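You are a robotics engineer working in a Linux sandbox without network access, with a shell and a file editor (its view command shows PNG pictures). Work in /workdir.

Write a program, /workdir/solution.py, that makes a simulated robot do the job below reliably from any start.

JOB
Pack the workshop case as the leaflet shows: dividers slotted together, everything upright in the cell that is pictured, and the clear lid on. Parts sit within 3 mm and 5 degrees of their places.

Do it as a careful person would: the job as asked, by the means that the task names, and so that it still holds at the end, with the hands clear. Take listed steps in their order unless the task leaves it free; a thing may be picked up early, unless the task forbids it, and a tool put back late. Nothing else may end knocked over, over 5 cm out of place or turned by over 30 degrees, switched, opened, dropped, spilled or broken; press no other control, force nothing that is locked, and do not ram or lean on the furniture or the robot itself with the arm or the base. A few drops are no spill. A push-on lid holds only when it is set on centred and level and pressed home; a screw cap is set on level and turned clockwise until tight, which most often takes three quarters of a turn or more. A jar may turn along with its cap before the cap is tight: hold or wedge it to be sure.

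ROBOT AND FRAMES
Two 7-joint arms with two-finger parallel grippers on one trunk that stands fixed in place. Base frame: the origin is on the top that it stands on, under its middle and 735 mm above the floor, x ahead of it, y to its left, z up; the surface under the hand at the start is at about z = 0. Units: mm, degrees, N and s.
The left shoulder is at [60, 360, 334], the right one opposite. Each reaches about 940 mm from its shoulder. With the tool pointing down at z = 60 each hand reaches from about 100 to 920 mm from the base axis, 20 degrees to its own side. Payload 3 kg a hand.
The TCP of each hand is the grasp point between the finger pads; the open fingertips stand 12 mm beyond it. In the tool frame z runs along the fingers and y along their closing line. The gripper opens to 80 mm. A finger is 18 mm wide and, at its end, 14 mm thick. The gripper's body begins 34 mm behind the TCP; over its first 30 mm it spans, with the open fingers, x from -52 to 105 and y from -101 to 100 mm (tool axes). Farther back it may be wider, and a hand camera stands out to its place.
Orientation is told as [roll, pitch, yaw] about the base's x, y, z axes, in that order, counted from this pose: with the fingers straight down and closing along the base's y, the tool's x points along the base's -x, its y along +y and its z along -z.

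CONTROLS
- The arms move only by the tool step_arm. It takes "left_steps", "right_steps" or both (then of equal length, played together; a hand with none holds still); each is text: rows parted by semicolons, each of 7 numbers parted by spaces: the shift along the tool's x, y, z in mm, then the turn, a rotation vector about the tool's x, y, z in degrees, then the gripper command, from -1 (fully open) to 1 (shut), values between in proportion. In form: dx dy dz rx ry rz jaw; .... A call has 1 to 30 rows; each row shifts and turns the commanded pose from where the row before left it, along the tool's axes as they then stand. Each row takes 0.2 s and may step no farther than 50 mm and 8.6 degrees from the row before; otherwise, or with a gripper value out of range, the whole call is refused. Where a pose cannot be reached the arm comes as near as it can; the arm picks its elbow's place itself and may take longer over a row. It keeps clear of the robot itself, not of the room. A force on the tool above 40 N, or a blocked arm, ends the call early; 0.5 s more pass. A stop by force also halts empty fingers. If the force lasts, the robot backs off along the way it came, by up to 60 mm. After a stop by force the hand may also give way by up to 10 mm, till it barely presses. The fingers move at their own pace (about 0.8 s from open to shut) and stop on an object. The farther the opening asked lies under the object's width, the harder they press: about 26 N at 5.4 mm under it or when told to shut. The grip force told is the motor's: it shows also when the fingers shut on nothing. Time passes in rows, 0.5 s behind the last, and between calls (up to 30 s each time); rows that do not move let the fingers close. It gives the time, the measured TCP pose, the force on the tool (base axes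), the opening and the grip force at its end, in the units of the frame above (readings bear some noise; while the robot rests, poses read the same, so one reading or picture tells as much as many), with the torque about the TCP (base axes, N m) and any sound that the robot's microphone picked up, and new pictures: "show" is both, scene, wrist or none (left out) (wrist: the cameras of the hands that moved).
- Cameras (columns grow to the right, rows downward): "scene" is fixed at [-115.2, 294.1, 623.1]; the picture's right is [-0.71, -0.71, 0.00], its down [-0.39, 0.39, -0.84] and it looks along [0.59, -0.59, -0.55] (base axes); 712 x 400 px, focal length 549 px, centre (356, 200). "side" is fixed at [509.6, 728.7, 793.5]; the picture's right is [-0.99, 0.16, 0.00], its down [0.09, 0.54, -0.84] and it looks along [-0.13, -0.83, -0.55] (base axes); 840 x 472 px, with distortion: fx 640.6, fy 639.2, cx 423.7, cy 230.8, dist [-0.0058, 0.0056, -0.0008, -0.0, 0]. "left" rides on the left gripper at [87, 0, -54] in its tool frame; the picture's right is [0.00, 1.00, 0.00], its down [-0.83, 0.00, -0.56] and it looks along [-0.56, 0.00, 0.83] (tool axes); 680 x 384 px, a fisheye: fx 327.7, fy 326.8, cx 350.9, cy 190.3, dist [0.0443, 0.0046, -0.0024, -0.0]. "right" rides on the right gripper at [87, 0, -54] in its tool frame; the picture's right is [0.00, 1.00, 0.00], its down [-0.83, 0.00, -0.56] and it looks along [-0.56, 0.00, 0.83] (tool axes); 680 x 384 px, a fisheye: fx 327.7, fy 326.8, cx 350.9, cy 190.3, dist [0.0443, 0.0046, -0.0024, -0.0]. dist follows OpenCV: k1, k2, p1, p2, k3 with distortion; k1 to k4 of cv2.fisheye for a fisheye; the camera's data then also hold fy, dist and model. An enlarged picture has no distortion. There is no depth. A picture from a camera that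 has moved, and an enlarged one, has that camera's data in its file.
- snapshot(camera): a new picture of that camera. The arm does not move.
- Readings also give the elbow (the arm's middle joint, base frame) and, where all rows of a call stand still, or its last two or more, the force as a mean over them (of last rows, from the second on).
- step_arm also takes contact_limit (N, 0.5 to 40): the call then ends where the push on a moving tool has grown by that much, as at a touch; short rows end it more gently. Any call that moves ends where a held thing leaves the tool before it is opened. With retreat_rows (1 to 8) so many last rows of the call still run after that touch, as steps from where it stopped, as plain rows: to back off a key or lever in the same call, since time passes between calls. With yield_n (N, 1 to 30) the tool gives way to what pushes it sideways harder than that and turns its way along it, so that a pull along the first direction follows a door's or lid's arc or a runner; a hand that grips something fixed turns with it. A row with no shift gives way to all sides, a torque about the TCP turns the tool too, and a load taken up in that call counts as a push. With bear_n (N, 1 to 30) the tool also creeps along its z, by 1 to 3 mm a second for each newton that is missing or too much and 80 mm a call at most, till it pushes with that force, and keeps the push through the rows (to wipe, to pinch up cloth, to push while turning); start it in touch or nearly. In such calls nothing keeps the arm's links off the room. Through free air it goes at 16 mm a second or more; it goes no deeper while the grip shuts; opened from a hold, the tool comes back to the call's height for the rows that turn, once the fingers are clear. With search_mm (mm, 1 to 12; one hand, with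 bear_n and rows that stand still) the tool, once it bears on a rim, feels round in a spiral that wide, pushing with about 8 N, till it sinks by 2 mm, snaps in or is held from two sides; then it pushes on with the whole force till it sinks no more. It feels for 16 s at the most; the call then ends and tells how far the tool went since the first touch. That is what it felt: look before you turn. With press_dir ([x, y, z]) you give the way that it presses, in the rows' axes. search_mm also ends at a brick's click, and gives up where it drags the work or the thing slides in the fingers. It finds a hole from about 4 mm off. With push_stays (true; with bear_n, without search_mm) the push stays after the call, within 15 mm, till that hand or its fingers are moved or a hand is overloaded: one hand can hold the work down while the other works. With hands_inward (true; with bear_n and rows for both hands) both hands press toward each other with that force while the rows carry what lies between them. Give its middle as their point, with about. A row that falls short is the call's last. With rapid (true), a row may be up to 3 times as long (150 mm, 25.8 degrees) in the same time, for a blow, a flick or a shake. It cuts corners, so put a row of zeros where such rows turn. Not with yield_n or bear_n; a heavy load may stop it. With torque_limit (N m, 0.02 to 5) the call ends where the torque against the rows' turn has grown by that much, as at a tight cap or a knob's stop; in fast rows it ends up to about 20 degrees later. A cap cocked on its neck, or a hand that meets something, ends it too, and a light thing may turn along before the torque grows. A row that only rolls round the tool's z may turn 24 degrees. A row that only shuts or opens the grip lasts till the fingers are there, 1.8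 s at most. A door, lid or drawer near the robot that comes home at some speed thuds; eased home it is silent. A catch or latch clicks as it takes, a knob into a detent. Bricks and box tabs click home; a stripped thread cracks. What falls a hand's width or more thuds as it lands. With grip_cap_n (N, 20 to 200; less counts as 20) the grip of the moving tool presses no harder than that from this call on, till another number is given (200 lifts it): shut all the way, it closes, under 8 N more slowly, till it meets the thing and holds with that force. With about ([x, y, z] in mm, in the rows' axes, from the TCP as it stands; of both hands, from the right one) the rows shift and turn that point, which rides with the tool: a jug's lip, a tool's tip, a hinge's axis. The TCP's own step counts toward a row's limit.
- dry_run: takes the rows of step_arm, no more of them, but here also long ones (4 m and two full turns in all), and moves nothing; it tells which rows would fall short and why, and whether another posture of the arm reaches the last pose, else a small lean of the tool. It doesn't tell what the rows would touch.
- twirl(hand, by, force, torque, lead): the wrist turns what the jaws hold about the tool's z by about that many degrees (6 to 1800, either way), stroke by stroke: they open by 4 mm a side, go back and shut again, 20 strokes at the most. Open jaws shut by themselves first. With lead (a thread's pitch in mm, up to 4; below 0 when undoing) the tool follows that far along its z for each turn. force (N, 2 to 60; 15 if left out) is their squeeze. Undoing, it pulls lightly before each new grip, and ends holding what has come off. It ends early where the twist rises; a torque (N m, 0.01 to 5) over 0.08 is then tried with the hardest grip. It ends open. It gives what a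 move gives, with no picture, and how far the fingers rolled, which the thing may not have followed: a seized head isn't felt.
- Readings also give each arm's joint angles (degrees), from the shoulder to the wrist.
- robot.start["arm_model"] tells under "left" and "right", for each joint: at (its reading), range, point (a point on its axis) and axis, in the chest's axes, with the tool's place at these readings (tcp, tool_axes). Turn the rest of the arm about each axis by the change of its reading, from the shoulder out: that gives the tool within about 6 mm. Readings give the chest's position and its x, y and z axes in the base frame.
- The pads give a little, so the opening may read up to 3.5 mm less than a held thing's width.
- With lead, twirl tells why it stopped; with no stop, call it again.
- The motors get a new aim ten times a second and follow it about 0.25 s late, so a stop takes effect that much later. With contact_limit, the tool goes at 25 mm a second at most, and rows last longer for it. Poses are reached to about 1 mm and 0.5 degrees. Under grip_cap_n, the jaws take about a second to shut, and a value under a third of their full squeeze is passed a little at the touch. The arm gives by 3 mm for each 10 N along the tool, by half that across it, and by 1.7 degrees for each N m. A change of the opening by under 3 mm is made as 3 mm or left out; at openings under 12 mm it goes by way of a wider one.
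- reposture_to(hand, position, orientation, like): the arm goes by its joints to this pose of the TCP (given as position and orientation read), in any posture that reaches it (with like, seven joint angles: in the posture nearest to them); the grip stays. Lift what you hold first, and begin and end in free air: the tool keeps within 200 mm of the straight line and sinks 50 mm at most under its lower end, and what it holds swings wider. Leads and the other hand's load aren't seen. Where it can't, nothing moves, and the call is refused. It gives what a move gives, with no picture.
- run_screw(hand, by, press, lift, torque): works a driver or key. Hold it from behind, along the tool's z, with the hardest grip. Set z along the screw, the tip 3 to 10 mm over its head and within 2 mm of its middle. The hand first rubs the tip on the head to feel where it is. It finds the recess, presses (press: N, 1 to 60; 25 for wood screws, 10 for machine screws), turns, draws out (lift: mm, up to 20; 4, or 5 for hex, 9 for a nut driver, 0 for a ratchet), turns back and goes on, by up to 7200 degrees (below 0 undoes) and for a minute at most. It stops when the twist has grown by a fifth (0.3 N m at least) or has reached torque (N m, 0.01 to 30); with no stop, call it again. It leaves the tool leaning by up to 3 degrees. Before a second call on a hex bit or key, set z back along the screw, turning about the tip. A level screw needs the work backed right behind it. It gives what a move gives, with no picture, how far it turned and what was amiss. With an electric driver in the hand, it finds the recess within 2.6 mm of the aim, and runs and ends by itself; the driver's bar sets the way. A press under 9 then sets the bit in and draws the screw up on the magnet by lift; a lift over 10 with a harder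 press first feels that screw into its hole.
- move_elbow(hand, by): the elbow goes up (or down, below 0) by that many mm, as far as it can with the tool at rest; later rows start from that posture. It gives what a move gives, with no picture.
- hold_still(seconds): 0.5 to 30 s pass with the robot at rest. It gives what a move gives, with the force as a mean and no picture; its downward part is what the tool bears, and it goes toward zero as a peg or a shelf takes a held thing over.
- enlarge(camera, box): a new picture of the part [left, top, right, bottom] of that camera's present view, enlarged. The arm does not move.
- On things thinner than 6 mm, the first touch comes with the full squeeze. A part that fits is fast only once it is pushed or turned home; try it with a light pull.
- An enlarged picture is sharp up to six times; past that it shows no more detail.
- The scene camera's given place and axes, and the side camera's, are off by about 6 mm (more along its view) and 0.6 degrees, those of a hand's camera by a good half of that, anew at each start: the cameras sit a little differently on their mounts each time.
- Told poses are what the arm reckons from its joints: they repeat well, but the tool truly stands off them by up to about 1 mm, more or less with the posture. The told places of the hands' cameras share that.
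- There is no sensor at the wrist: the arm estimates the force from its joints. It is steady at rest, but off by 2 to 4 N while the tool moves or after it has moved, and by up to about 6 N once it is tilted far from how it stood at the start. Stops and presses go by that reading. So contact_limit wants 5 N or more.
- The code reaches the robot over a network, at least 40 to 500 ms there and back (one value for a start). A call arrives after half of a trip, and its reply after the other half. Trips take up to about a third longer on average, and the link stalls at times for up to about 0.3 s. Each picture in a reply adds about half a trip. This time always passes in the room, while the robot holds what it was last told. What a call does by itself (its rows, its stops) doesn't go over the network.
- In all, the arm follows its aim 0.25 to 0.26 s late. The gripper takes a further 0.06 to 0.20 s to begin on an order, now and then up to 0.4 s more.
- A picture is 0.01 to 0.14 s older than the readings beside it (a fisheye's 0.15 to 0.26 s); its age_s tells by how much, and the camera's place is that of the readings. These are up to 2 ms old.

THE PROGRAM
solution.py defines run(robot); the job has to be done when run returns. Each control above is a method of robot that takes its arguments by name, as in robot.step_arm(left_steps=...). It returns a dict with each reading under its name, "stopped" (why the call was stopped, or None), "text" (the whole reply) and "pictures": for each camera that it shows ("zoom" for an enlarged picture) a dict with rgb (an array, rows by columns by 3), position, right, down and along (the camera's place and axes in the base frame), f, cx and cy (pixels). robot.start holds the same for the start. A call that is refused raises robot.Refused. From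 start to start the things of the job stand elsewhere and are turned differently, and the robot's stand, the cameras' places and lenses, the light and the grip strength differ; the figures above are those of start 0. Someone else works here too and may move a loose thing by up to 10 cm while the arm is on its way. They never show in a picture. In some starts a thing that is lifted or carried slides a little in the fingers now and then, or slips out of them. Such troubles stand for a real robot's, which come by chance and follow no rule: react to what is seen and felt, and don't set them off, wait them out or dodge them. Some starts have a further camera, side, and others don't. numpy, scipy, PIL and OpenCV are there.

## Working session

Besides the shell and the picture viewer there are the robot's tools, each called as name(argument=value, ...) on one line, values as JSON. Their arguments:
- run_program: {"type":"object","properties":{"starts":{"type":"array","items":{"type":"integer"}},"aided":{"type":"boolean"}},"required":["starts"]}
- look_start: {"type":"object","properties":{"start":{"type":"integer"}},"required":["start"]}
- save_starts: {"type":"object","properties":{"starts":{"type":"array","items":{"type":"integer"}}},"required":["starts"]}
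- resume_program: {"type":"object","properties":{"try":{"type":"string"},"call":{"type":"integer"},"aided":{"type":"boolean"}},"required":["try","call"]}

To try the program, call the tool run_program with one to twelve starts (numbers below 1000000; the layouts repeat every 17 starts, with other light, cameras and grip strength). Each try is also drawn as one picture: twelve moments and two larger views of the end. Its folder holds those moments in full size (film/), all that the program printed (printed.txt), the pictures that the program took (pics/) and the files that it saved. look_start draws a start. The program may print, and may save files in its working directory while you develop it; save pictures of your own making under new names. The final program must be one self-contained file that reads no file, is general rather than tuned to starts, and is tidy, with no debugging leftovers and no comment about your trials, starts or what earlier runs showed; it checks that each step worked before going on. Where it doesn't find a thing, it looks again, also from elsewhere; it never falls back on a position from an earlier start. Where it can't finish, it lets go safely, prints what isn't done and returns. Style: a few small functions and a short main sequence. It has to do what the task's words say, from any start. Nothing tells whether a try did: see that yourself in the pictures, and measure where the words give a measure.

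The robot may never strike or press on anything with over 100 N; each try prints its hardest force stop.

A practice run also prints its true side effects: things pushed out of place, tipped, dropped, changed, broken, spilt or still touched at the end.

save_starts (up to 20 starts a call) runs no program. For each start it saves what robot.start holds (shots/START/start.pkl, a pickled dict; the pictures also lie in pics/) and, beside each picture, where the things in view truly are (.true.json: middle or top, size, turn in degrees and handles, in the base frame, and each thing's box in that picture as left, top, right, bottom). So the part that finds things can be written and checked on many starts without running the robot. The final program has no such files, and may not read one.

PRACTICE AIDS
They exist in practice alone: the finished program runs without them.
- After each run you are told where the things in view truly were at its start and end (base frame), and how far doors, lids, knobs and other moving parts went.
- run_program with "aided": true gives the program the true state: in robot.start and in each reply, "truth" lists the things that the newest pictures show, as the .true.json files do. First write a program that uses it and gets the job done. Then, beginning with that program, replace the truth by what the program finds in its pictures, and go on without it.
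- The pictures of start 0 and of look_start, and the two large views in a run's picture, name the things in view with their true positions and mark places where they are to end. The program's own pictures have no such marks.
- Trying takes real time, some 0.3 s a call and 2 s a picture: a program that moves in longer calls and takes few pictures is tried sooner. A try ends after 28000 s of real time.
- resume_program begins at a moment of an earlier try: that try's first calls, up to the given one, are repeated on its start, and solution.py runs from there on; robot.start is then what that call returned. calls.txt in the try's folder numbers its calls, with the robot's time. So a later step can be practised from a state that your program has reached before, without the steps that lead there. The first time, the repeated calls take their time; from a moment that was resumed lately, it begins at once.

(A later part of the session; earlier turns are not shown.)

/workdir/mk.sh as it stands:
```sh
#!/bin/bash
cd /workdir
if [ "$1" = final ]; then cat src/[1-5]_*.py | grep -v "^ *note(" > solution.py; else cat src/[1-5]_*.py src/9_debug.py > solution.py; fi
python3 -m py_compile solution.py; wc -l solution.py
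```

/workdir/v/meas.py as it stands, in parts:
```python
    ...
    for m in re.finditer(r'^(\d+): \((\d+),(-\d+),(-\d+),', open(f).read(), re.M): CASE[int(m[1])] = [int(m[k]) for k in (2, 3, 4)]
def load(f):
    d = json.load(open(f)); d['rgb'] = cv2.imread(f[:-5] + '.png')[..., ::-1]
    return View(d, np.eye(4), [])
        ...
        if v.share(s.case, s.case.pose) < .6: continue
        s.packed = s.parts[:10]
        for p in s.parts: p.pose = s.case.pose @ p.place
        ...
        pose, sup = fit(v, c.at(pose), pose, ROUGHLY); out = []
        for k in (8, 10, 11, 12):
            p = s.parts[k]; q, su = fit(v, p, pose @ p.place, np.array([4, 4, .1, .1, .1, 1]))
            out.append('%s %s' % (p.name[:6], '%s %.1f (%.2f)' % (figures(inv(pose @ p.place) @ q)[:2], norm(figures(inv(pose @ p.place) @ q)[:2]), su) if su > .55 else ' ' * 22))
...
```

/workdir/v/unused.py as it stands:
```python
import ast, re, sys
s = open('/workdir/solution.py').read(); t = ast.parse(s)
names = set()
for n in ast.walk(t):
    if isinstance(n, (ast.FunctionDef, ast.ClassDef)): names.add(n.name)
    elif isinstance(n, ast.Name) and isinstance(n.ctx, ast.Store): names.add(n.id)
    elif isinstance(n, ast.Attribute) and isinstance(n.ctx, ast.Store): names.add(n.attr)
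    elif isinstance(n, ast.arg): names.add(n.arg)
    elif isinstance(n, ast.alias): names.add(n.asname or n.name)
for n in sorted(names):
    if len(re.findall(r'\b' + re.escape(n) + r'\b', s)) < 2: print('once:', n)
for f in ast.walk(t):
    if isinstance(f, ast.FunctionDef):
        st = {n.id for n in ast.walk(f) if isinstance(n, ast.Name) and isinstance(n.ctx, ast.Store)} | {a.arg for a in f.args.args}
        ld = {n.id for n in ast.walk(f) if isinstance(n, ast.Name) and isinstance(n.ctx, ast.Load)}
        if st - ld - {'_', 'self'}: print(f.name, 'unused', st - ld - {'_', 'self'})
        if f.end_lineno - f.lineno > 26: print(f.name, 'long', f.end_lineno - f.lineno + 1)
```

run_program(starts=[425,426,427,428,429,430], aided=true)

```text
start 425: the program ran to its end; ended at 858 s after 552 calls; force stops 0; side effects: none; picture: runs/048_start425/film.png
truly, at the start (base frame, mm): workshop case middle [307.0, -370.0, 25.0], turned -90.0 degrees; long divider middle [402.0, -205.0, 22.0], turned 0.0 degrees; short divider middle [457.0, -155.0, 22.0], turned 0.0 degrees; short divider middle [457.0, -105.0, 22.0], turned 0.0 degrees; short divider middle [322.0, -155.0, 22.0], turned 0.0 degrees; pink note cube middle [492.0, -550.0, 31.0], turned -90.0 degrees; yellow note cube middle [327.0, -632.0, 31.0], turned -90.0 degrees; green note cube middle [242.0, -550.0, 31.0], turned -90.0 degrees; blue note cube middle [492.0, -632.0, 31.0], turned -90.0 degrees; pin tub middle [409.0, -632.0, 31.0], turned -90.0 degrees; timer middle [327.0, -550.0, 28.0], turned -90.0 degrees; magnet tub middle [232.0, -102.0, 31.0], turned -90.0 degrees; red sticker roll middle [409.0, -550.0, 19.0], turned -90.0 degrees; green sticker roll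 middle [242.0, -632.0, 19.0], turned -90.0 degrees; clear lid middle [467.0, -370.0, 37.0], turned -90.0 degrees; blue ink cartridge middle [487.0, 15.0, 60.0], turned -90.0 degrees
truly, at the end (base frame, mm): workshop case middle [306.0, -371.0, 25.0], turned -91.0 degrees; long divider middle [306.0, -371.0, 28.0], turned -91.0 degrees; short divider middle [307.0, -315.0, 28.0], turned -1.0 degrees; short divider middle [306.0, -371.0, 28.0], turned -1.0 degrees; short divider middle [306.0, -427.0, 28.0], turned -1.0 degrees; pink note cube middle [335.0, -287.0, 37.0], turned -91.0 degrees; yellow note cube middle [335.0, -344.0, 37.0], turned -91.0 degrees; green note cube middle [334.0, -400.0, 37.0], turned -90.0 degrees; blue note cube middle [333.0, -456.0, 37.0], turned 0.0 degrees; pin tub middle [278.0, -287.0, 37.0], turned -166.0 degrees; timer middle [278.0, -343.0, 34.0], turned -91.0 degrees; magnet tub middle [277.0, -455.0, 37.0], turned -86.0 degrees; red sticker roll middle [277.0, -399.0, 25.0], turned -91.0 degrees; green sticker roll middle [279.0, -399.0, 47.0], turned -114.0 degrees; clear lid middle [306.0, -371.0, 63.0], turned -91.0 degrees; red barrel middle [487.0, 265.0, 55.0], turned -90.0 degrees
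the pin tub stands 1.9 mm off the middle of its cell
the magnet tub stands 2.8 mm off the middle of its cell
the green roll has left the hand
The case is packed and its lid is on.

start 426: the program ran to its end; ended at 1098 s after 606 calls; force stops 0; side effects: none; picture: runs/048_start426/film.png
truly, at the start (base frame, mm): workshop case middle [250.0, -363.0, 25.0], turned -89.0 degrees; long divider middle [343.0, -197.0, 22.0], turned 1.0 degrees; short divider middle [397.0, -146.0, 22.0], turned 1.0 degrees; short divider middle [396.0, -96.0, 22.0], turned 1.0 degrees; short divider middle [262.0, -148.0, 22.0], turned 1.0 degrees; pink note cube middle [437.0, -541.0, 31.0], turned -89.0 degrees; yellow note cube middle [273.0, -625.0, 31.0], turned -89.0 degrees; green note cube middle [187.0, -544.0, 31.0], turned -89.0 degrees; blue note cube middle [438.0, -623.0, 31.0], turned -89.0 degrees; pin tub middle [355.0, -624.0, 31.0], turned -89.0 degrees; timer middle [272.0, -543.0, 28.0], turned -89.0 degrees; magnet tub middle [171.0, -96.0, 31.0], turned -89.0 degrees; red sticker roll middle [354.0, -542.0, 19.0], turned -89.0 degrees; green sticker roll middle [188.0, -626.0, 19.0], turned -89.0 degrees; clear lid middle [410.0, -361.0, 37.0], turned -89.0 degrees; blue ink cartridge middle [487.0, 15.0, 60.0], turned -90.0 degrees
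truly, at the end (base frame, mm): workshop case middle [274.0, -366.0, 25.0], turned -88.0 degrees; long divider middle [274.0, -366.0, 28.0], turned -88.0 degrees; short divider middle [274.0, -366.0, 28.0], turned 2.0 degrees; short divider middle [276.0, -422.0, 28.0], turned 2.0 degrees; short divider middle [272.0, -311.0, 28.0], turned 2.0 degrees; pink note cube middle [299.0, -281.0, 37.0], turned -88.0 degrees; yellow note cube middle [301.0, -338.0, 37.0], turned -179.0 degrees; green note cube middle [302.0, -394.0, 37.0], turned -88.0 degrees; blue note cube middle [305.0, -449.0, 37.0], turned 92.0 degrees; pin tub middle [243.0, -283.0, 37.0], turned -117.0 degrees; timer middle [244.0, -339.0, 34.0], turned -88.0 degrees; magnet tub middle [248.0, -451.0, 37.0], turned -86.0 degrees; red sticker roll middle [247.0, -396.0, 25.0], turned -88.0 degrees; green sticker roll middle [247.0, -394.0, 47.0], turned -88.0 degrees; clear lid middle [274.0, -367.0, 63.0], turned -88.0 degrees; red barrel middle [487.0, 265.0, 55.0], turned -90.0 degrees
the green cube has left the hand
the blue cube has left the hand
the pin tub stands 2.0 mm off the middle of its cell
the magnet tub stands 2.8 mm off the middle of its cell
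The case is packed and its lid is on.

start 427: the program ran to its end; ended at 920 s after 529 calls; force stops 0; side effects: none; picture: runs/048_start427/film.png
truly, at the start (base frame, mm): workshop case middle [287.0, -369.0, 25.0], turned -89.0 degrees; long divider middle [379.0, -203.0, 22.0], turned 1.0 degrees; short divider middle [433.0, -152.0, 22.0], turned 1.0 degrees; short divider middle [432.0, -102.0, 22.0], turned 1.0 degrees; short divider middle [298.0, -154.0, 22.0], turned 1.0 degrees; pink note cube middle [475.0, -546.0, 31.0], turned -89.0 degrees; yellow note cube middle [312.0, -631.0, 31.0], turned -89.0 degrees; green note cube middle [225.0, -550.0, 31.0], turned -89.0 degrees; blue note cube middle [477.0, -628.0, 31.0], turned -89.0 degrees; pin tub middle [394.0, -629.0, 31.0], turned -89.0 degrees; timer middle [310.0, -549.0, 28.0], turned -89.0 degrees; magnet tub middle [207.0, -103.0, 31.0], turned -89.0 degrees; red sticker roll middle [392.0, -547.0, 19.0], turned -89.0 degrees; green sticker roll middle [227.0, -632.0, 19.0], turned -89.0 degrees; clear lid middle [447.0, -366.0, 37.0], turned -89.0 degrees; blue ink cartridge middle [487.0, 15.0, 60.0], turned -90.0 degrees
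truly, at the end (base frame, mm): workshop case middle [286.0, -372.0, 25.0], turned -89.0 degrees; long divider middle [286.0, -371.0, 28.0], turned -89.0 degrees; short divider middle [285.0, -315.0, 28.0], turned 1.0 degrees; short divider middle [287.0, -427.0, 28.0], turned 1.0 degrees; short divider middle [286.0, -371.0, 28.0], turned 1.0 degrees; pink note cube middle [313.0, -287.0, 37.0], turned -89.0 degrees; yellow note cube middle [314.0, -343.0, 37.0], turned -179.0 degrees; green note cube middle [315.0, -399.0, 37.0], turned -89.0 degrees; blue note cube middle [315.0, -454.0, 37.0], turned 91.0 degrees; pin tub middle [257.0, -288.0, 37.0], turned -116.0 degrees; timer middle [257.0, -344.0, 34.0], turned -89.0 degrees; magnet tub middle [260.0, -456.0, 37.0], turned -89.0 degrees; red sticker roll middle [258.0, -400.0, 25.0], turned -89.0 degrees; green sticker roll middle [257.0, -399.0, 47.0], turned -90.0 degrees; clear lid middle [286.0, -372.0, 63.0], turned -89.0 degrees; red barrel middle [487.0, 265.0, 55.0], turned -90.0 degrees
the pin tub stands 3.1 mm off the middle of its cell
the magnet tub stands 2.8 mm off the middle of its cell
The case is packed and its lid is on.

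start 428: the program ran to its end; ended at 842 s after 527 calls; force stops 0; side effects: none; picture: runs/048_start428/film.png
truly, at the start (base frame, mm): workshop case middle [298.0, -374.0, 25.0], turned -88.0 degrees; long divider middle [389.0, -207.0, 22.0], turned 2.0 degrees; short divider middle [442.0, -155.0, 22.0], turned 2.0 degrees; short divider middle [441.0, -105.0, 22.0], turned 2.0 degrees; short divider middle [307.0, -159.0, 22.0], turned 2.0 degrees; pink note cube middle [488.0, -549.0, 31.0], turned -88.0 degrees; yellow note cube middle [326.0, -636.0, 31.0], turned -88.0 degrees; green note cube middle [238.0, -556.0, 31.0], turned -88.0 degrees; blue note cube middle [490.0, -631.0, 31.0], turned -88.0 degrees; pin tub middle [407.0, -633.0, 31.0], turned -88.0 degrees; timer middle [323.0, -554.0, 28.0], turned -88.0 degrees; magnet tub middle [216.0, -109.0, 31.0], turned -88.0 degrees; red sticker roll middle [405.0, -551.0, 19.0], turned -88.0 degrees; green sticker roll middle [241.0, -638.0, 19.0], turned -88.0 degrees; clear lid middle [458.0, -370.0, 37.0], turned -88.0 degrees; blue ink cartridge middle [487.0, 15.0, 60.0], turned -90.0 degrees
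truly, at the end (base frame, mm): workshop case middle [297.0, -375.0, 25.0], turned -89.0 degrees; long divider middle [298.0, -375.0, 28.0], turned -89.0 degrees; short divider middle [298.0, -376.0, 28.0], turned 1.0 degrees; short divider middle [299.0, -431.0, 28.0], turned 1.0 degrees; short divider middle [296.0, -319.0, 28.0], turned 1.0 degrees; pink note cube middle [324.0, -290.0, 37.0], turned -89.0 degrees; yellow note cube middle [326.0, -349.0, 37.0], turned -179.0 degrees; green note cube middle [326.0, -402.0, 37.0], turned -89.0 degrees; blue note cube middle [328.0, -459.0, 37.0], turned -179.0 degrees; pin tub middle [268.0, -292.0, 37.0], turned -119.0 degrees; timer middle [267.0, -348.0, 34.0], turned -89.0 degrees; magnet tub middle [270.0, -460.0, 37.0], turned -95.0 degrees; red sticker roll middle [270.0, -405.0, 25.0], turned -89.0 degrees; green sticker roll middle [271.0, -403.0, 47.0], turned -120.0 degrees; clear lid middle [298.0, -375.0, 63.0], turned -89.0 degrees; red barrel middle [487.0, 265.0, 55.0], turned -90.0 degrees
the blue cube is not where it was looked for
the pin tub stands 3.3 mm off the middle of its cell
the magnet tub stands 3.1 mm off the middle of its cell
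The case is packed and its lid is on.

start 429: the program ran to its end; ended at 705 s after 520 calls; force stops 0; side effects: none; picture: runs/048_start429/film.png
truly, at the start (base frame, mm): workshop case middle [263.0, -375.0, 25.0], turned -88.0 degrees; long divider middle [353.0, -207.0, 22.0], turned 2.0 degrees; short divider middle [407.0, -156.0, 22.0], turned 2.0 degrees; short divider middle [406.0, -106.0, 22.0], turned 2.0 degrees; short divider middle [272.0, -160.0, 22.0], turned 2.0 degrees; pink note cube middle [453.0, -550.0, 31.0], turned -88.0 degrees; yellow note cube middle [291.0, -636.0, 31.0], turned -88.0 degrees; green note cube middle [204.0, -557.0, 31.0], turned -88.0 degrees; blue note cube middle [456.0, -631.0, 31.0], turned -88.0 degrees; pin tub middle [373.0, -634.0, 31.0], turned -88.0 degrees; timer middle [289.0, -554.0, 28.0], turned -88.0 degrees; magnet tub middle [181.0, -109.0, 31.0], turned -88.0 degrees; red sticker roll middle [370.0, -552.0, 19.0], turned -88.0 degrees; green sticker roll middle [206.0, -639.0, 19.0], turned -88.0 degrees; clear lid middle [423.0, -370.0, 37.0], turned -88.0 degrees; blue ink cartridge middle [487.0, 15.0, 60.0], turned -90.0 degrees
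truly, at the end (base frame, mm): workshop case middle [284.0, -376.0, 25.0], turned -88.0 degrees; long divider middle [285.0, -376.0, 28.0], turned -88.0 degrees; short divider middle [283.0, -319.0, 28.0], turned 2.0 degrees; short divider middle [285.0, -376.0, 28.0], turned 2.0 degrees; short divider middle [287.0, -432.0, 28.0], turned 2.0 degrees; pink note cube middle [310.0, -291.0, 37.0], turned -88.0 degrees; yellow note cube middle [313.0, -349.0, 37.0], turned -178.0 degrees; green note cube middle [314.0, -403.0, 37.0], turned -88.0 degrees; blue note cube middle [316.0, -459.0, 37.0], turned 92.0 degrees; pin tub middle [255.0, -293.0, 37.0], turned -113.0 degrees; timer middle [256.0, -349.0, 34.0], turned -88.0 degrees; magnet tub middle [259.0, -460.0, 37.0], turned -85.0 degrees; red sticker roll middle [258.0, -404.0, 25.0], turned -86.0 degrees; green sticker roll middle [258.0, -405.0, 47.0], turned -87.0 degrees; clear lid middle [284.0, -376.0, 63.0], turned -88.0 degrees; red barrel middle [487.0, 265.0, 55.0], turned -90.0 degrees
the pin tub stands 2.4 mm off the middle of its cell
the magnet tub stands 2.1 mm off the middle of its cell
The case is packed and its lid is on.

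start 430: the program ran to its end; ended at 854 s after 569 calls; force stops 0; side effects: none; picture: runs/048_start430/film.png
truly, at the start (base frame, mm): workshop case middle [290.0, -374.0, 25.0], turned -89.0 degrees; long divider middle [382.0, -208.0, 22.0], turned 1.0 degrees; short divider middle [436.0, -157.0, 22.0], turned 1.0 degrees; short divider middle [435.0, -107.0, 22.0], turned 1.0 degrees; short divider middle [301.0, -159.0, 22.0], turned 1.0 degrees; pink note cube middle [478.0, -551.0, 31.0], turned -89.0 degrees; yellow note cube middle [315.0, -636.0, 31.0], turned -89.0 degrees; green note cube middle [228.0, -556.0, 31.0], turned -89.0 degrees; blue note cube middle [480.0, -633.0, 31.0], turned -89.0 degrees; pin tub middle [397.0, -635.0, 31.0], turned -89.0 degrees; timer middle [313.0, -554.0, 28.0], turned -89.0 degrees; magnet tub middle [210.0, -108.0, 31.0], turned -89.0 degrees; red sticker roll middle [395.0, -553.0, 19.0], turned -89.0 degrees; green sticker roll middle [230.0, -638.0, 19.0], turned -89.0 degrees; clear lid middle [450.0, -372.0, 37.0], turned -89.0 degrees; blue ink cartridge middle [487.0, 15.0, 60.0], turned -90.0 degrees
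truly, at the end (base frame, mm): workshop case middle [288.0, -376.0, 25.0], turned -89.0 degrees; long divider middle [288.0, -376.0, 28.0], turned -89.0 degrees; short divider middle [288.0, -376.0, 28.0], turned 1.0 degrees; short divider middle [289.0, -432.0, 28.0], turned 1.0 degrees; short divider middle [287.0, -320.0, 28.0], turned 1.0 degrees; pink note cube middle [315.0, -291.0, 37.0], turned -89.0 degrees; yellow note cube middle [315.0, -347.0, 37.0], turned -179.0 degrees; green note cube middle [315.0, -403.0, 37.0], turned -89.0 degrees; blue note cube middle [317.0, -461.0, 37.0], turned 91.0 degrees; pin tub middle [258.0, -293.0, 37.0], turned -144.0 degrees; timer middle [260.0, -348.0, 34.0], turned -89.0 degrees; magnet tub middle [261.0, -461.0, 37.0], turned -85.0 degrees; red sticker roll middle [260.0, -405.0, 25.0], turned -88.0 degrees; green sticker roll middle [261.0, -404.0, 47.0], turned -105.0 degrees; clear lid middle [288.0, -375.0, 63.0], turned -89.0 degrees; red barrel middle [487.0, 265.0, 55.0], turned -90.0 degrees
the pin tub stands 2.0 mm off the middle of its cell
the right arm did not get where it should: stopped in row 2 (right hand): the held thing left the tool; the commanded pose is now the measured one
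the pin tub has left the hand
the pin tub stands 2.6 mm off the middle of its cell
the magnet tub stands 2.3 mm off the middle of its cell
The case is packed and its lid is on.
```

```bash
cd /workdir && for r in runs/048*; do echo "== $r"; awk '/^pick|^put_in/{ if ($0 ~ /tub/) {on=1} else {on=0} } on && /^pick|note result|BIAS|!text|TROUBLE|!stop/{print}' $r/log.txt | sed -E 's/\[call [0-9]+ t [0-9]+\] //; s/ off \[.*//; s/the force on the tool changed.*/contact/; s/ +/ /g' | cut -c1-70 | tr '\n' ';'; echo; done; python3 v/fin.py '048*'
```

```text
== runs/048_start425
pick pin tub right yaw 90 lean 32; BIAS pin tub 76; !stop call 305 stopped in row 12 (right hand): contact; note result [-1.91 -0.29 0.04 0.57];pick pin tub right yaw 14 lean 20; !stop call 333 stopped in row 12 (right hand): contact; note result [ 0.01 -0.34 -0.02 0.43];pick magnet tub right yaw -0 lean 20; BIAS magnet tub 209; !stop call 416 stopped in row 12 (right hand): contact; note result [ 1.89 -2.12 0.1 1.27];pick magnet tub right yaw -1 lean 20; !stop call 444 stopped in row 12 (right hand): contact; note result [ 0.58 0.25 -0.1 1.1 ];
== runs/048_start426
pick pin tub right yaw 60 lean 32; BIAS pin tub 138; note result [-1.6 -1.21 0.03 0.64];pick pin tub right yaw 2 lean 32; !stop call 431 stopped in row 12 (right hand): contact; note result [-0.02 -0.27 0.07 0.38];pick magnet tub right yaw -15 lean 28; BIAS magnet tub 142; !stop call 514 stopped in row 12 (right hand): contact; note result [-2.12 -1.79 -0.07 0.58];pick magnet tub right yaw -13 lean 28; !stop call 542 stopped in row 12 (right hand): contact; note result [-0.51 -0.65 0.05 0.66];
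== runs/048_start427
pick pin tub right yaw 60 lean 32; BIAS pin tub 38; note result [-2.05 2.69 0.08 0.82]; note result [-1.62 2.61 -2.76 0.55];pick pin tub right yaw 13 lean 28; !stop call 354 stopped in row 12 (right hand): contact; note result [ 0.57 0.83 -0.31 0.5 ];pick magnet tub right yaw -30 lean 24; BIAS magnet tub 226; !stop call 437 stopped in row 11 (right hand): contact; note result [ 2.17 -1.72 -0.22 0.41];pick magnet tub right yaw -14 lean 24; !stop call 465 stopped in row 12 (right hand): contact; note result [ 0.43 0.46 -0.39 0.39];
== runs/048_start428
pick pin tub right yaw 60 lean 36; BIAS pin tub 321; !stop call 303 stopped in row 12 (right hand): contact; note result [ 2.16 2.71 -0.02 1.19]; note result [2.14 2.52 6.29 0.99];pick pin tub right yaw 7 lean 24; !stop call 352 stopped in row 12 (right hand): contact; note result [0.89 0.61 0.18 1.02];pick magnet tub right yaw -15 lean 20; BIAS magnet tub 253; !stop call 435 stopped in row 12 (right hand): contact; note result [ 2.24 -2.22 0.13 1.05];pick magnet tub right yaw -14 lean 20; !stop call 463 stopped in row 12 (right hand): contact; note result [-0.2 -0.64 -0.14 0.89];
== runs/048_start429
pick pin tub right yaw 60 lean 36; BIAS pin tub 3; note result [-0.11 2.44 -0.03 0.88];pick pin tub right yaw 2 lean 28; !stop call 325 stopped in row 12 (right hand): contact; note result [ 0.21 1.03 -0.05 1.24];pick magnet tub right yaw -15 lean 24; BIAS magnet tub 270; note result [1.91 0.97 0.26 0.77];pick magnet tub right yaw -13 lean 24; !stop call 436 stopped in row 12 (right hand): contact; note result [-0.92 -1.06 0.4 0.51];
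== runs/048_start430
pick pin tub right yaw 60 lean 36; BIAS pin tub 266; !stop call 320 stopped in row 12 (right hand): contact; note result [1.91 0.47 0.04 0.97];pick pin tub right yaw 15 lean 28; !stop call 335 stopped in row 2 (right hand): the held thing left the; TROUBLE call 335 the right arm did not get where it should: stopped i; TROUBLE call 338 the pin tub has left the hand; note result [-0.61 -2.5 0.35 0.84];pick pin tub right yaw -14 lean 32; !stop call 394 stopped in row 12 (right hand): contact; note result [ 0.68 -0.79 0.16 0.54];pick magnet tub right yaw 0 lean 24; BIAS magnet tub 179; !stop call 477 stopped in row 12 (right hand): contact; note result [-0.29 -2.3 -0.07 0.72];pick magnet tub right yaw 0 lean 24; !stop call 505 stopped in row 12 (right hand): contact; note result [0.58 0.09 0.17 0.4 ];
pink           n  6 mean [-0.3  0.4] sd [0.3 0.6] max 1.5 []
yellow         n  6 mean [0.9 0.6] sd [1.2 0.9] max 3.0 [([2.8, 1.2], '048_start428'), ([2.2, 2.1], '048_start429')]
green note     n  6 mean [ 0.1 -0.1] sd [0.4 0.8] max 1.4 []
blue note      n  6 mean [0.2 0.1] sd [1.1 0.3] max 1.9 []
pin tub        n  6 mean [0.1 0.2] sd [0.5 1.2] max 2.4 [([-0.1, 2.4], '048_start429')]
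timer          n  6 mean [-0.1 -0.4] sd [0.3 0.9] max 1.8 []
red sticker    n  6 mean [ 0.3 -0.1] sd [0.8 0.5] max 1.4 []
green sticker  n  6 mean [-0.5  0.4] sd [0.7 0.9] max 2.1 []
magnet         n  6 mean [-0.  -0.4] sd [0.7 0.7] max 1.8 []
```

```bash
cd /workdir && python3 - <<'E'
import glob,re,collections,numpy as np
R=collections.defaultdict(list)
for f in sorted(glob.glob('runs/039*/log.txt')+glob.glob('runs/044*/log.txt')+glob.glob('runs/048*/log.txt')):
    name=None
    for l in open(f):
        m=re.match(r'put_in \[.*?\] (\w+) (.*) gap .* yaw (\S+) drop (\S+)',l)
        if m: name=m[2]; info=(m[3],m[4])
        m=re.match(r'\s+note result \[(.*)\]',l)
        if m and name and ('cube' in name or 'timer' in name or 'lid' in name): R[name].append((np.array(m[1].split(),float),info,f.split('/')[1]))
for k,v in R.items():
    V=np.array([x[0][:2] for x in v]); print(k,len(v),'mean',V.mean(0).round(2),'sd',V.std(0).round(2),'largest',np.sort(np.hypot(*V.T)).round(1)[-6:], 'turn', np.sort(np.abs([x[0][2] for x in v]))[-3:])
for x in R['yellow cube'][-6:]: print(x)
E
sed -e 's/for k in (8, 10, 11, 12)/for k in (4, 5, 6, 7, 9)/; s/np.array(\[4, 4, .1, .1, .1, 1\])/np.array([4, 4, .1, .1, .1, 3])/' -e "s/^def load/CASE.update({428: [298, -375, -89], 429: [284, -376, -88]})\ndef load/" v/meas.py > v/meas2.py; python3 v/meas2.py 048_start428 048_start429 2>/dev/null | cut -c1-200 | awk 'NR%2==1 || /==/'
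```

```text
pink cube 30 mean [ 0.07 -0.36] sd [0.5  0.56] largest [1.2 1.2 1.3 1.5 1.5 1.6] turn [0.43 0.5  0.52]
yellow cube 30 mean [ 0.1  -0.01] sd [0.49 0.61] largest [1.1 1.1 1.2 1.3 1.3 1.6] turn [0.5  0.68 0.83]
green cube 30 mean [ 0.18 -0.02] sd [0.46 0.62] largest [1.1 1.1 1.2 1.3 1.4 1.6] turn [0.58 1.08 1.63]
blue cube 31 mean [0.19 0.28] sd [2.39 2.41] largest [ 1.1  1.2  1.2  1.3  1.6 18.4] turn [0.54 1.02 8.81]
timer 29 mean [ 0.21 -0.55] sd [0.47 0.55] largest [1.2 1.3 1.5 1.7 1.7 1.7] turn [0.65 0.69 0.7 ]
lid 29 mean [0.21 0.01] sd [0.39 0.36] largest [0.8 0.8 0.9 0.9 1.1 1.2] turn [0.18 0.21 0.26]
(array([ 0.41,  0.48, -0.23,  0.61]), ('90', '0.0'), '048_start425')
(array([ 0.02,  0.64, -0.68,  0.55]), ('2', '15.4'), '048_start426')
(array([-0.07, -0.05,  0.12,  1.16]), ('1', '15.3'), '048_start427')
(array([ 0.47,  0.17, -0.27,  0.41]), ('1', '15.3'), '048_start428')
(array([ 0.5 , -0.48, -0.19,  1.16]), ('2', '15.2'), '048_start429')
(array([-0.48, -0.26,  0.06,  1.33]), ('0', '16.1'), '048_start430')
== 048_start428
456 case 0.59 [+295.3 -375.4  -88.8] pink c [+0.0 +0.1] 0.1 (1.00) | yellow                        | green  [-0.3 +0.1] 0.3 (1.00) | blue c [-0.1 +0.6] 0.6 (0.78) | timer [+0.1 -1.6] 1.6 (1.00)
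479 case 0.48 [+295.9 -375.6  -88.9] pink c [+0.1 +0.1] 0.1 (1.00) | yellow [+2.3 +1.1] 2.5 (1.00) | green                         | blue c                        | timer [-0.1 -1.5] 1.5 (1.00)
502 case 0.46 [+296.0 -375.7  -88.9] pink c [+0.1 +0.0] 0.1 (1.00) | yellow [+2.3 +1.1] 2.6 (1.00) | green                         | blue c                        | timer [-0.1 -1.5] 1.5 (1.00)
515 case 0.58 [+295.5 -375.9  -89.0] pink c [+0.1 +0.1] 0.2 (1.00) | yellow [+2.3 +1.1] 2.5 (1.00) | green                         | blue c [-0.2 +0.3] 0.4 (1.00) | timer [+0.0 -1.6] 1.6 (1.00)
== 048_start429
428 case 0.61 [+284.5 -377.4  -87.8] pink c [+0.4 -0.1] 0.4 (0.59) | yellow [+2.1 +1.2] 2.4 (0.59) | green  [-0.2 +0.7] 0.7 (1.00) | blue c [-0.1 -0.0] 0.1 (0.56) | timer [-0.0 -0.1] 0.1 (0.65)
449 case 0.61 [+283.4 -377.6  -87.9] pink c [+0.4 -0.0] 0.4 (1.00) | yellow [+2.1 +1.1] 2.4 (1.00) | green                         | blue c                        | timer [-0.0 -0.1] 0.1 (1.00)
473 case 0.51 [+283.6 -378.2  -87.9] pink c [+0.1 +0.0] 0.1 (1.00) | yellow [+2.0 +0.9] 2.2 (1.00) | green                         | blue c                        | timer [-0.1 -0.1] 0.1 (1.00)
485 case 0.66 [+283.5 -377.8  -87.8] pink c [+0.4 -0.0] 0.4 (1.00) | yellow [+2.1 +1.0] 2.3 (1.00) | green                         | blue c [-0.2 -0.1] 0.2 (1.00) | timer [-0.1 -0.1] 0.1 (1.00)
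```

```bash
cd /workdir && sed -e 's/\[-27:\]/[-75:-27]/; s/s.packed = s.parts\[:10\]/s.packed = s.parts[:7]/; s/for k in (4, 5, 6, 7, 9)/for k in (5, 8)/' v/meas2.py > v/meas3.py; python3 v/meas3.py 048_start428 048_start429 2>/dev/null | grep "yellow \[\|==" | cut -c1-120; grep -n "^pick.*\(pin\|timer\|green cube\|blue\)\|BIAS pin" runs/048_start42[89]/log.txt | cut -c1-110
```

```text
== 048_start428
246 case 0.79 [+294.1 -375.5  -88.9] yellow [+0.4 +0.3] 0.5 (0.97) | pin tu                       
262 case 0.75 [+296.5 -375.6  -88.8] yellow [+0.4 +0.3] 0.5 (0.62) | pin tu                       
268 case 0.76 [+296.4 -375.9  -88.8] yellow [+0.5 +0.2] 0.5 (0.59) | pin tu                       
275 case 0.89 [+296.3 -375.4  -88.8] yellow [+0.5 +0.4] 0.6 (1.00) | pin tu                       
284 case 0.78 [+296.5 -375.1  -88.8] yellow [+0.4 +0.2] 0.5 (1.00) | pin tu                       
287 case 0.70 [+295.7 -374.6  -88.8] yellow [+0.5 +0.3] 0.6 (1.00) | pin tu                       
290 case 0.73 [+295.1 -374.3  -88.9] yellow [+0.2 +0.3] 0.4 (1.00) | pin tu                       
306 case 0.67 [+296.3 -373.2  -88.7] yellow [+0.5 +0.3] 0.6 (1.00) | pin tu                       
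312 case 0.71 [+296.2 -373.0  -88.8] yellow [+0.4 +0.1] 0.4 (0.88) | pin tu                       
319 case 0.75 [+296.4 -373.2  -88.8] yellow [+0.3 +0.2] 0.4 (1.00) | pin tu                       
340 case 0.55 [+295.2 -377.0  -88.8] yellow [+0.6 +0.3] 0.7 (0.56) | pin tu                       
352 case 0.61 [+296.9 -375.2  -88.7] yellow [+2.4 +1.1] 2.6 (0.84) | pin tu [+2.2 +3.0] 3.7 (0.94)
355 case 0.54 [+295.9 -374.6  -88.9] yellow [+2.1 +1.2] 2.4 (0.69) | pin tu [+2.0 +3.0] 3.6 (0.96)
358 case 0.57 [+295.0 -374.6  -88.8] yellow [+1.9 +1.1] 2.2 (0.84) | pin tu [+1.5 +3.0] 3.4 (0.91)
392 case 0.46 [+295.2 -376.0  -88.8] yellow [+2.0 -2.3] 3.0 (0.59) | pin tu                       
400 case 0.60 [+295.3 -375.6  -88.8] yellow [+1.9 +1.2] 2.3 (0.56) | pin tu [+0.7 +0.5] 0.8 (0.84)
428 case 0.51 [+294.9 -375.8  -88.8] yellow [+2.1 +1.2] 2.4 (1.00) | pin tu [+0.6 +0.6] 0.9 (0.57)
== 048_start429
254 case 0.84 [+284.7 -377.4  -87.8] yellow [+0.4 -0.2] 0.5 (0.78) | pin tu                       
270 case 0.72 [+284.6 -377.5  -87.8] yellow [+0.5 -0.1] 0.5 (0.56) | pin tu                       
276 case 0.73 [+284.5 -377.4  -87.8] yellow [+0.5 -0.2] 0.5 (0.56) | pin tu                       
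283 case 0.85 [+284.7 -377.7  -87.9] yellow [+0.4 -0.2] 0.4 (0.69) | pin tu                       
299 case 0.72 [+282.4 -375.1  -87.9] yellow [+0.2 -0.1] 0.2 (1.00) | pin tu                       
304 case 0.67 [+282.4 -374.8  -87.8] yellow [+0.7 -0.2] 0.7 (1.00) | pin tu                       
312 case 0.72 [+282.3 -374.7  -87.8] yellow [+0.3 -0.3] 0.5 (1.00) | pin tu                       
370 case 0.64 [+284.6 -377.0  -87.8] yellow [+1.6 +1.1] 2.0 (0.59) | pin tu [-0.1 +0.9] 0.9 (0.79)
393 case 0.40 [+284.6 -377.6  -87.9] yellow [+1.7 +0.2] 1.7 (0.56) | pin tu [+0.0 +1.0] 1.0 (0.61)
400 case 0.57 [+284.8 -377.5  -87.8] yellow [+1.5 +0.6] 1.7 (1.00) | pin tu                       
runs/048_start428/log.txt:73:pick [call 159 t 280] pink cube right yaw 1 lean 16 off [0.   0.   0.02] twist 0 
runs/048_start428/log.txt:98:pick [call 213 t 353] green cube right yaw 1 lean 16 off [0.   0.   0.02] twist 0
runs/048_start428/log.txt:113:pick [call 240 t 389] blue cube right yaw -89 lean 0 off [ 0.  0. -2.] twist 0 g
runs/048_start428/log.txt:118:pick [call 254 t 419] blue cube right yaw -1 lean 16 off [0.   0.   0.02] twist 
runs/048_start428/log.txt:132:pick [call 281 t 467] pin tub right yaw 60 lean 36 off [0. 0. 1.] twist 0 gap 62
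runs/048_start428/log.txt:139:   BIAS pin tub 321
runs/048_start428/log.txt:152:pick [call 330 t 553] pin tub right yaw 7 lean 24 off [0.   0.   0.62] twist 0 g
runs/048_start428/log.txt:168:pick [call 357 t 603] timer right yaw 2 lean 28 off [0.   0.   2.82] twist 0 gap
runs/048_start429/log.txt:76:pick [call 167 t 261] pink cube right yaw 2 lean 16 off [0.   0.   0.02] twist 0 
runs/048_start429/log.txt:104:pick [call 221 t 326] green cube right yaw 2 lean 28 off [0.   0.   0.82] twist 
runs/048_start429/log.txt:117:pick [call 248 t 356] blue cube right yaw 92 lean 36 off [-8.  0.  1.] twist 0 g
runs/048_start429/log.txt:131:pick [call 275 t 391] pin tub right yaw 60 lean 36 off [0. 0. 1.] twist 0 gap 62
runs/048_start429/log.txt:141:   BIAS pin tub 3
runs/048_start429/log.txt:146:pick [call 303 t 428] pin tub right yaw 2 lean 28 off [0.   0.   0.82] twist 0 g
runs/048_start429/log.txt:162:pick [call 330 t 459] timer right yaw 2 lean 28 off [0.   8.   2.82] twist 0 gap
```

```bash
cd /workdir && ./mk.sh final && python3 v/unused.py; awk 'length>120' solution.py; grep -n "note(\|DEBUG\|truth\|open(\|BIAS" solution.py; diff v/final_046.py solution.py; cp solution.py v/final_049.py
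```

```text
1424 solution.py
plan_grip long 32
put_in long 31
1364a1365,1372
>     def check_centred(self, part):
>         """A round part has play in its cell: if it is off the middle and can be gripped, it has to go in anew."""
>         off = norm((part.pose - self.case.pose @ part.place)[:2, 3])
>         if part.round and off > 1.9 and self.setbacks < 5 and self.plan(part):
>             print(f'the {part.name} stands {off:.1f} mm off the middle of its cell')
>             self.packed.remove(part)
>             part.astray, self.setbacks = False, self.setbacks + 1
> 
1376a1385,1386
>             if part in self.packed:
>                 self.check_centred(part)
```

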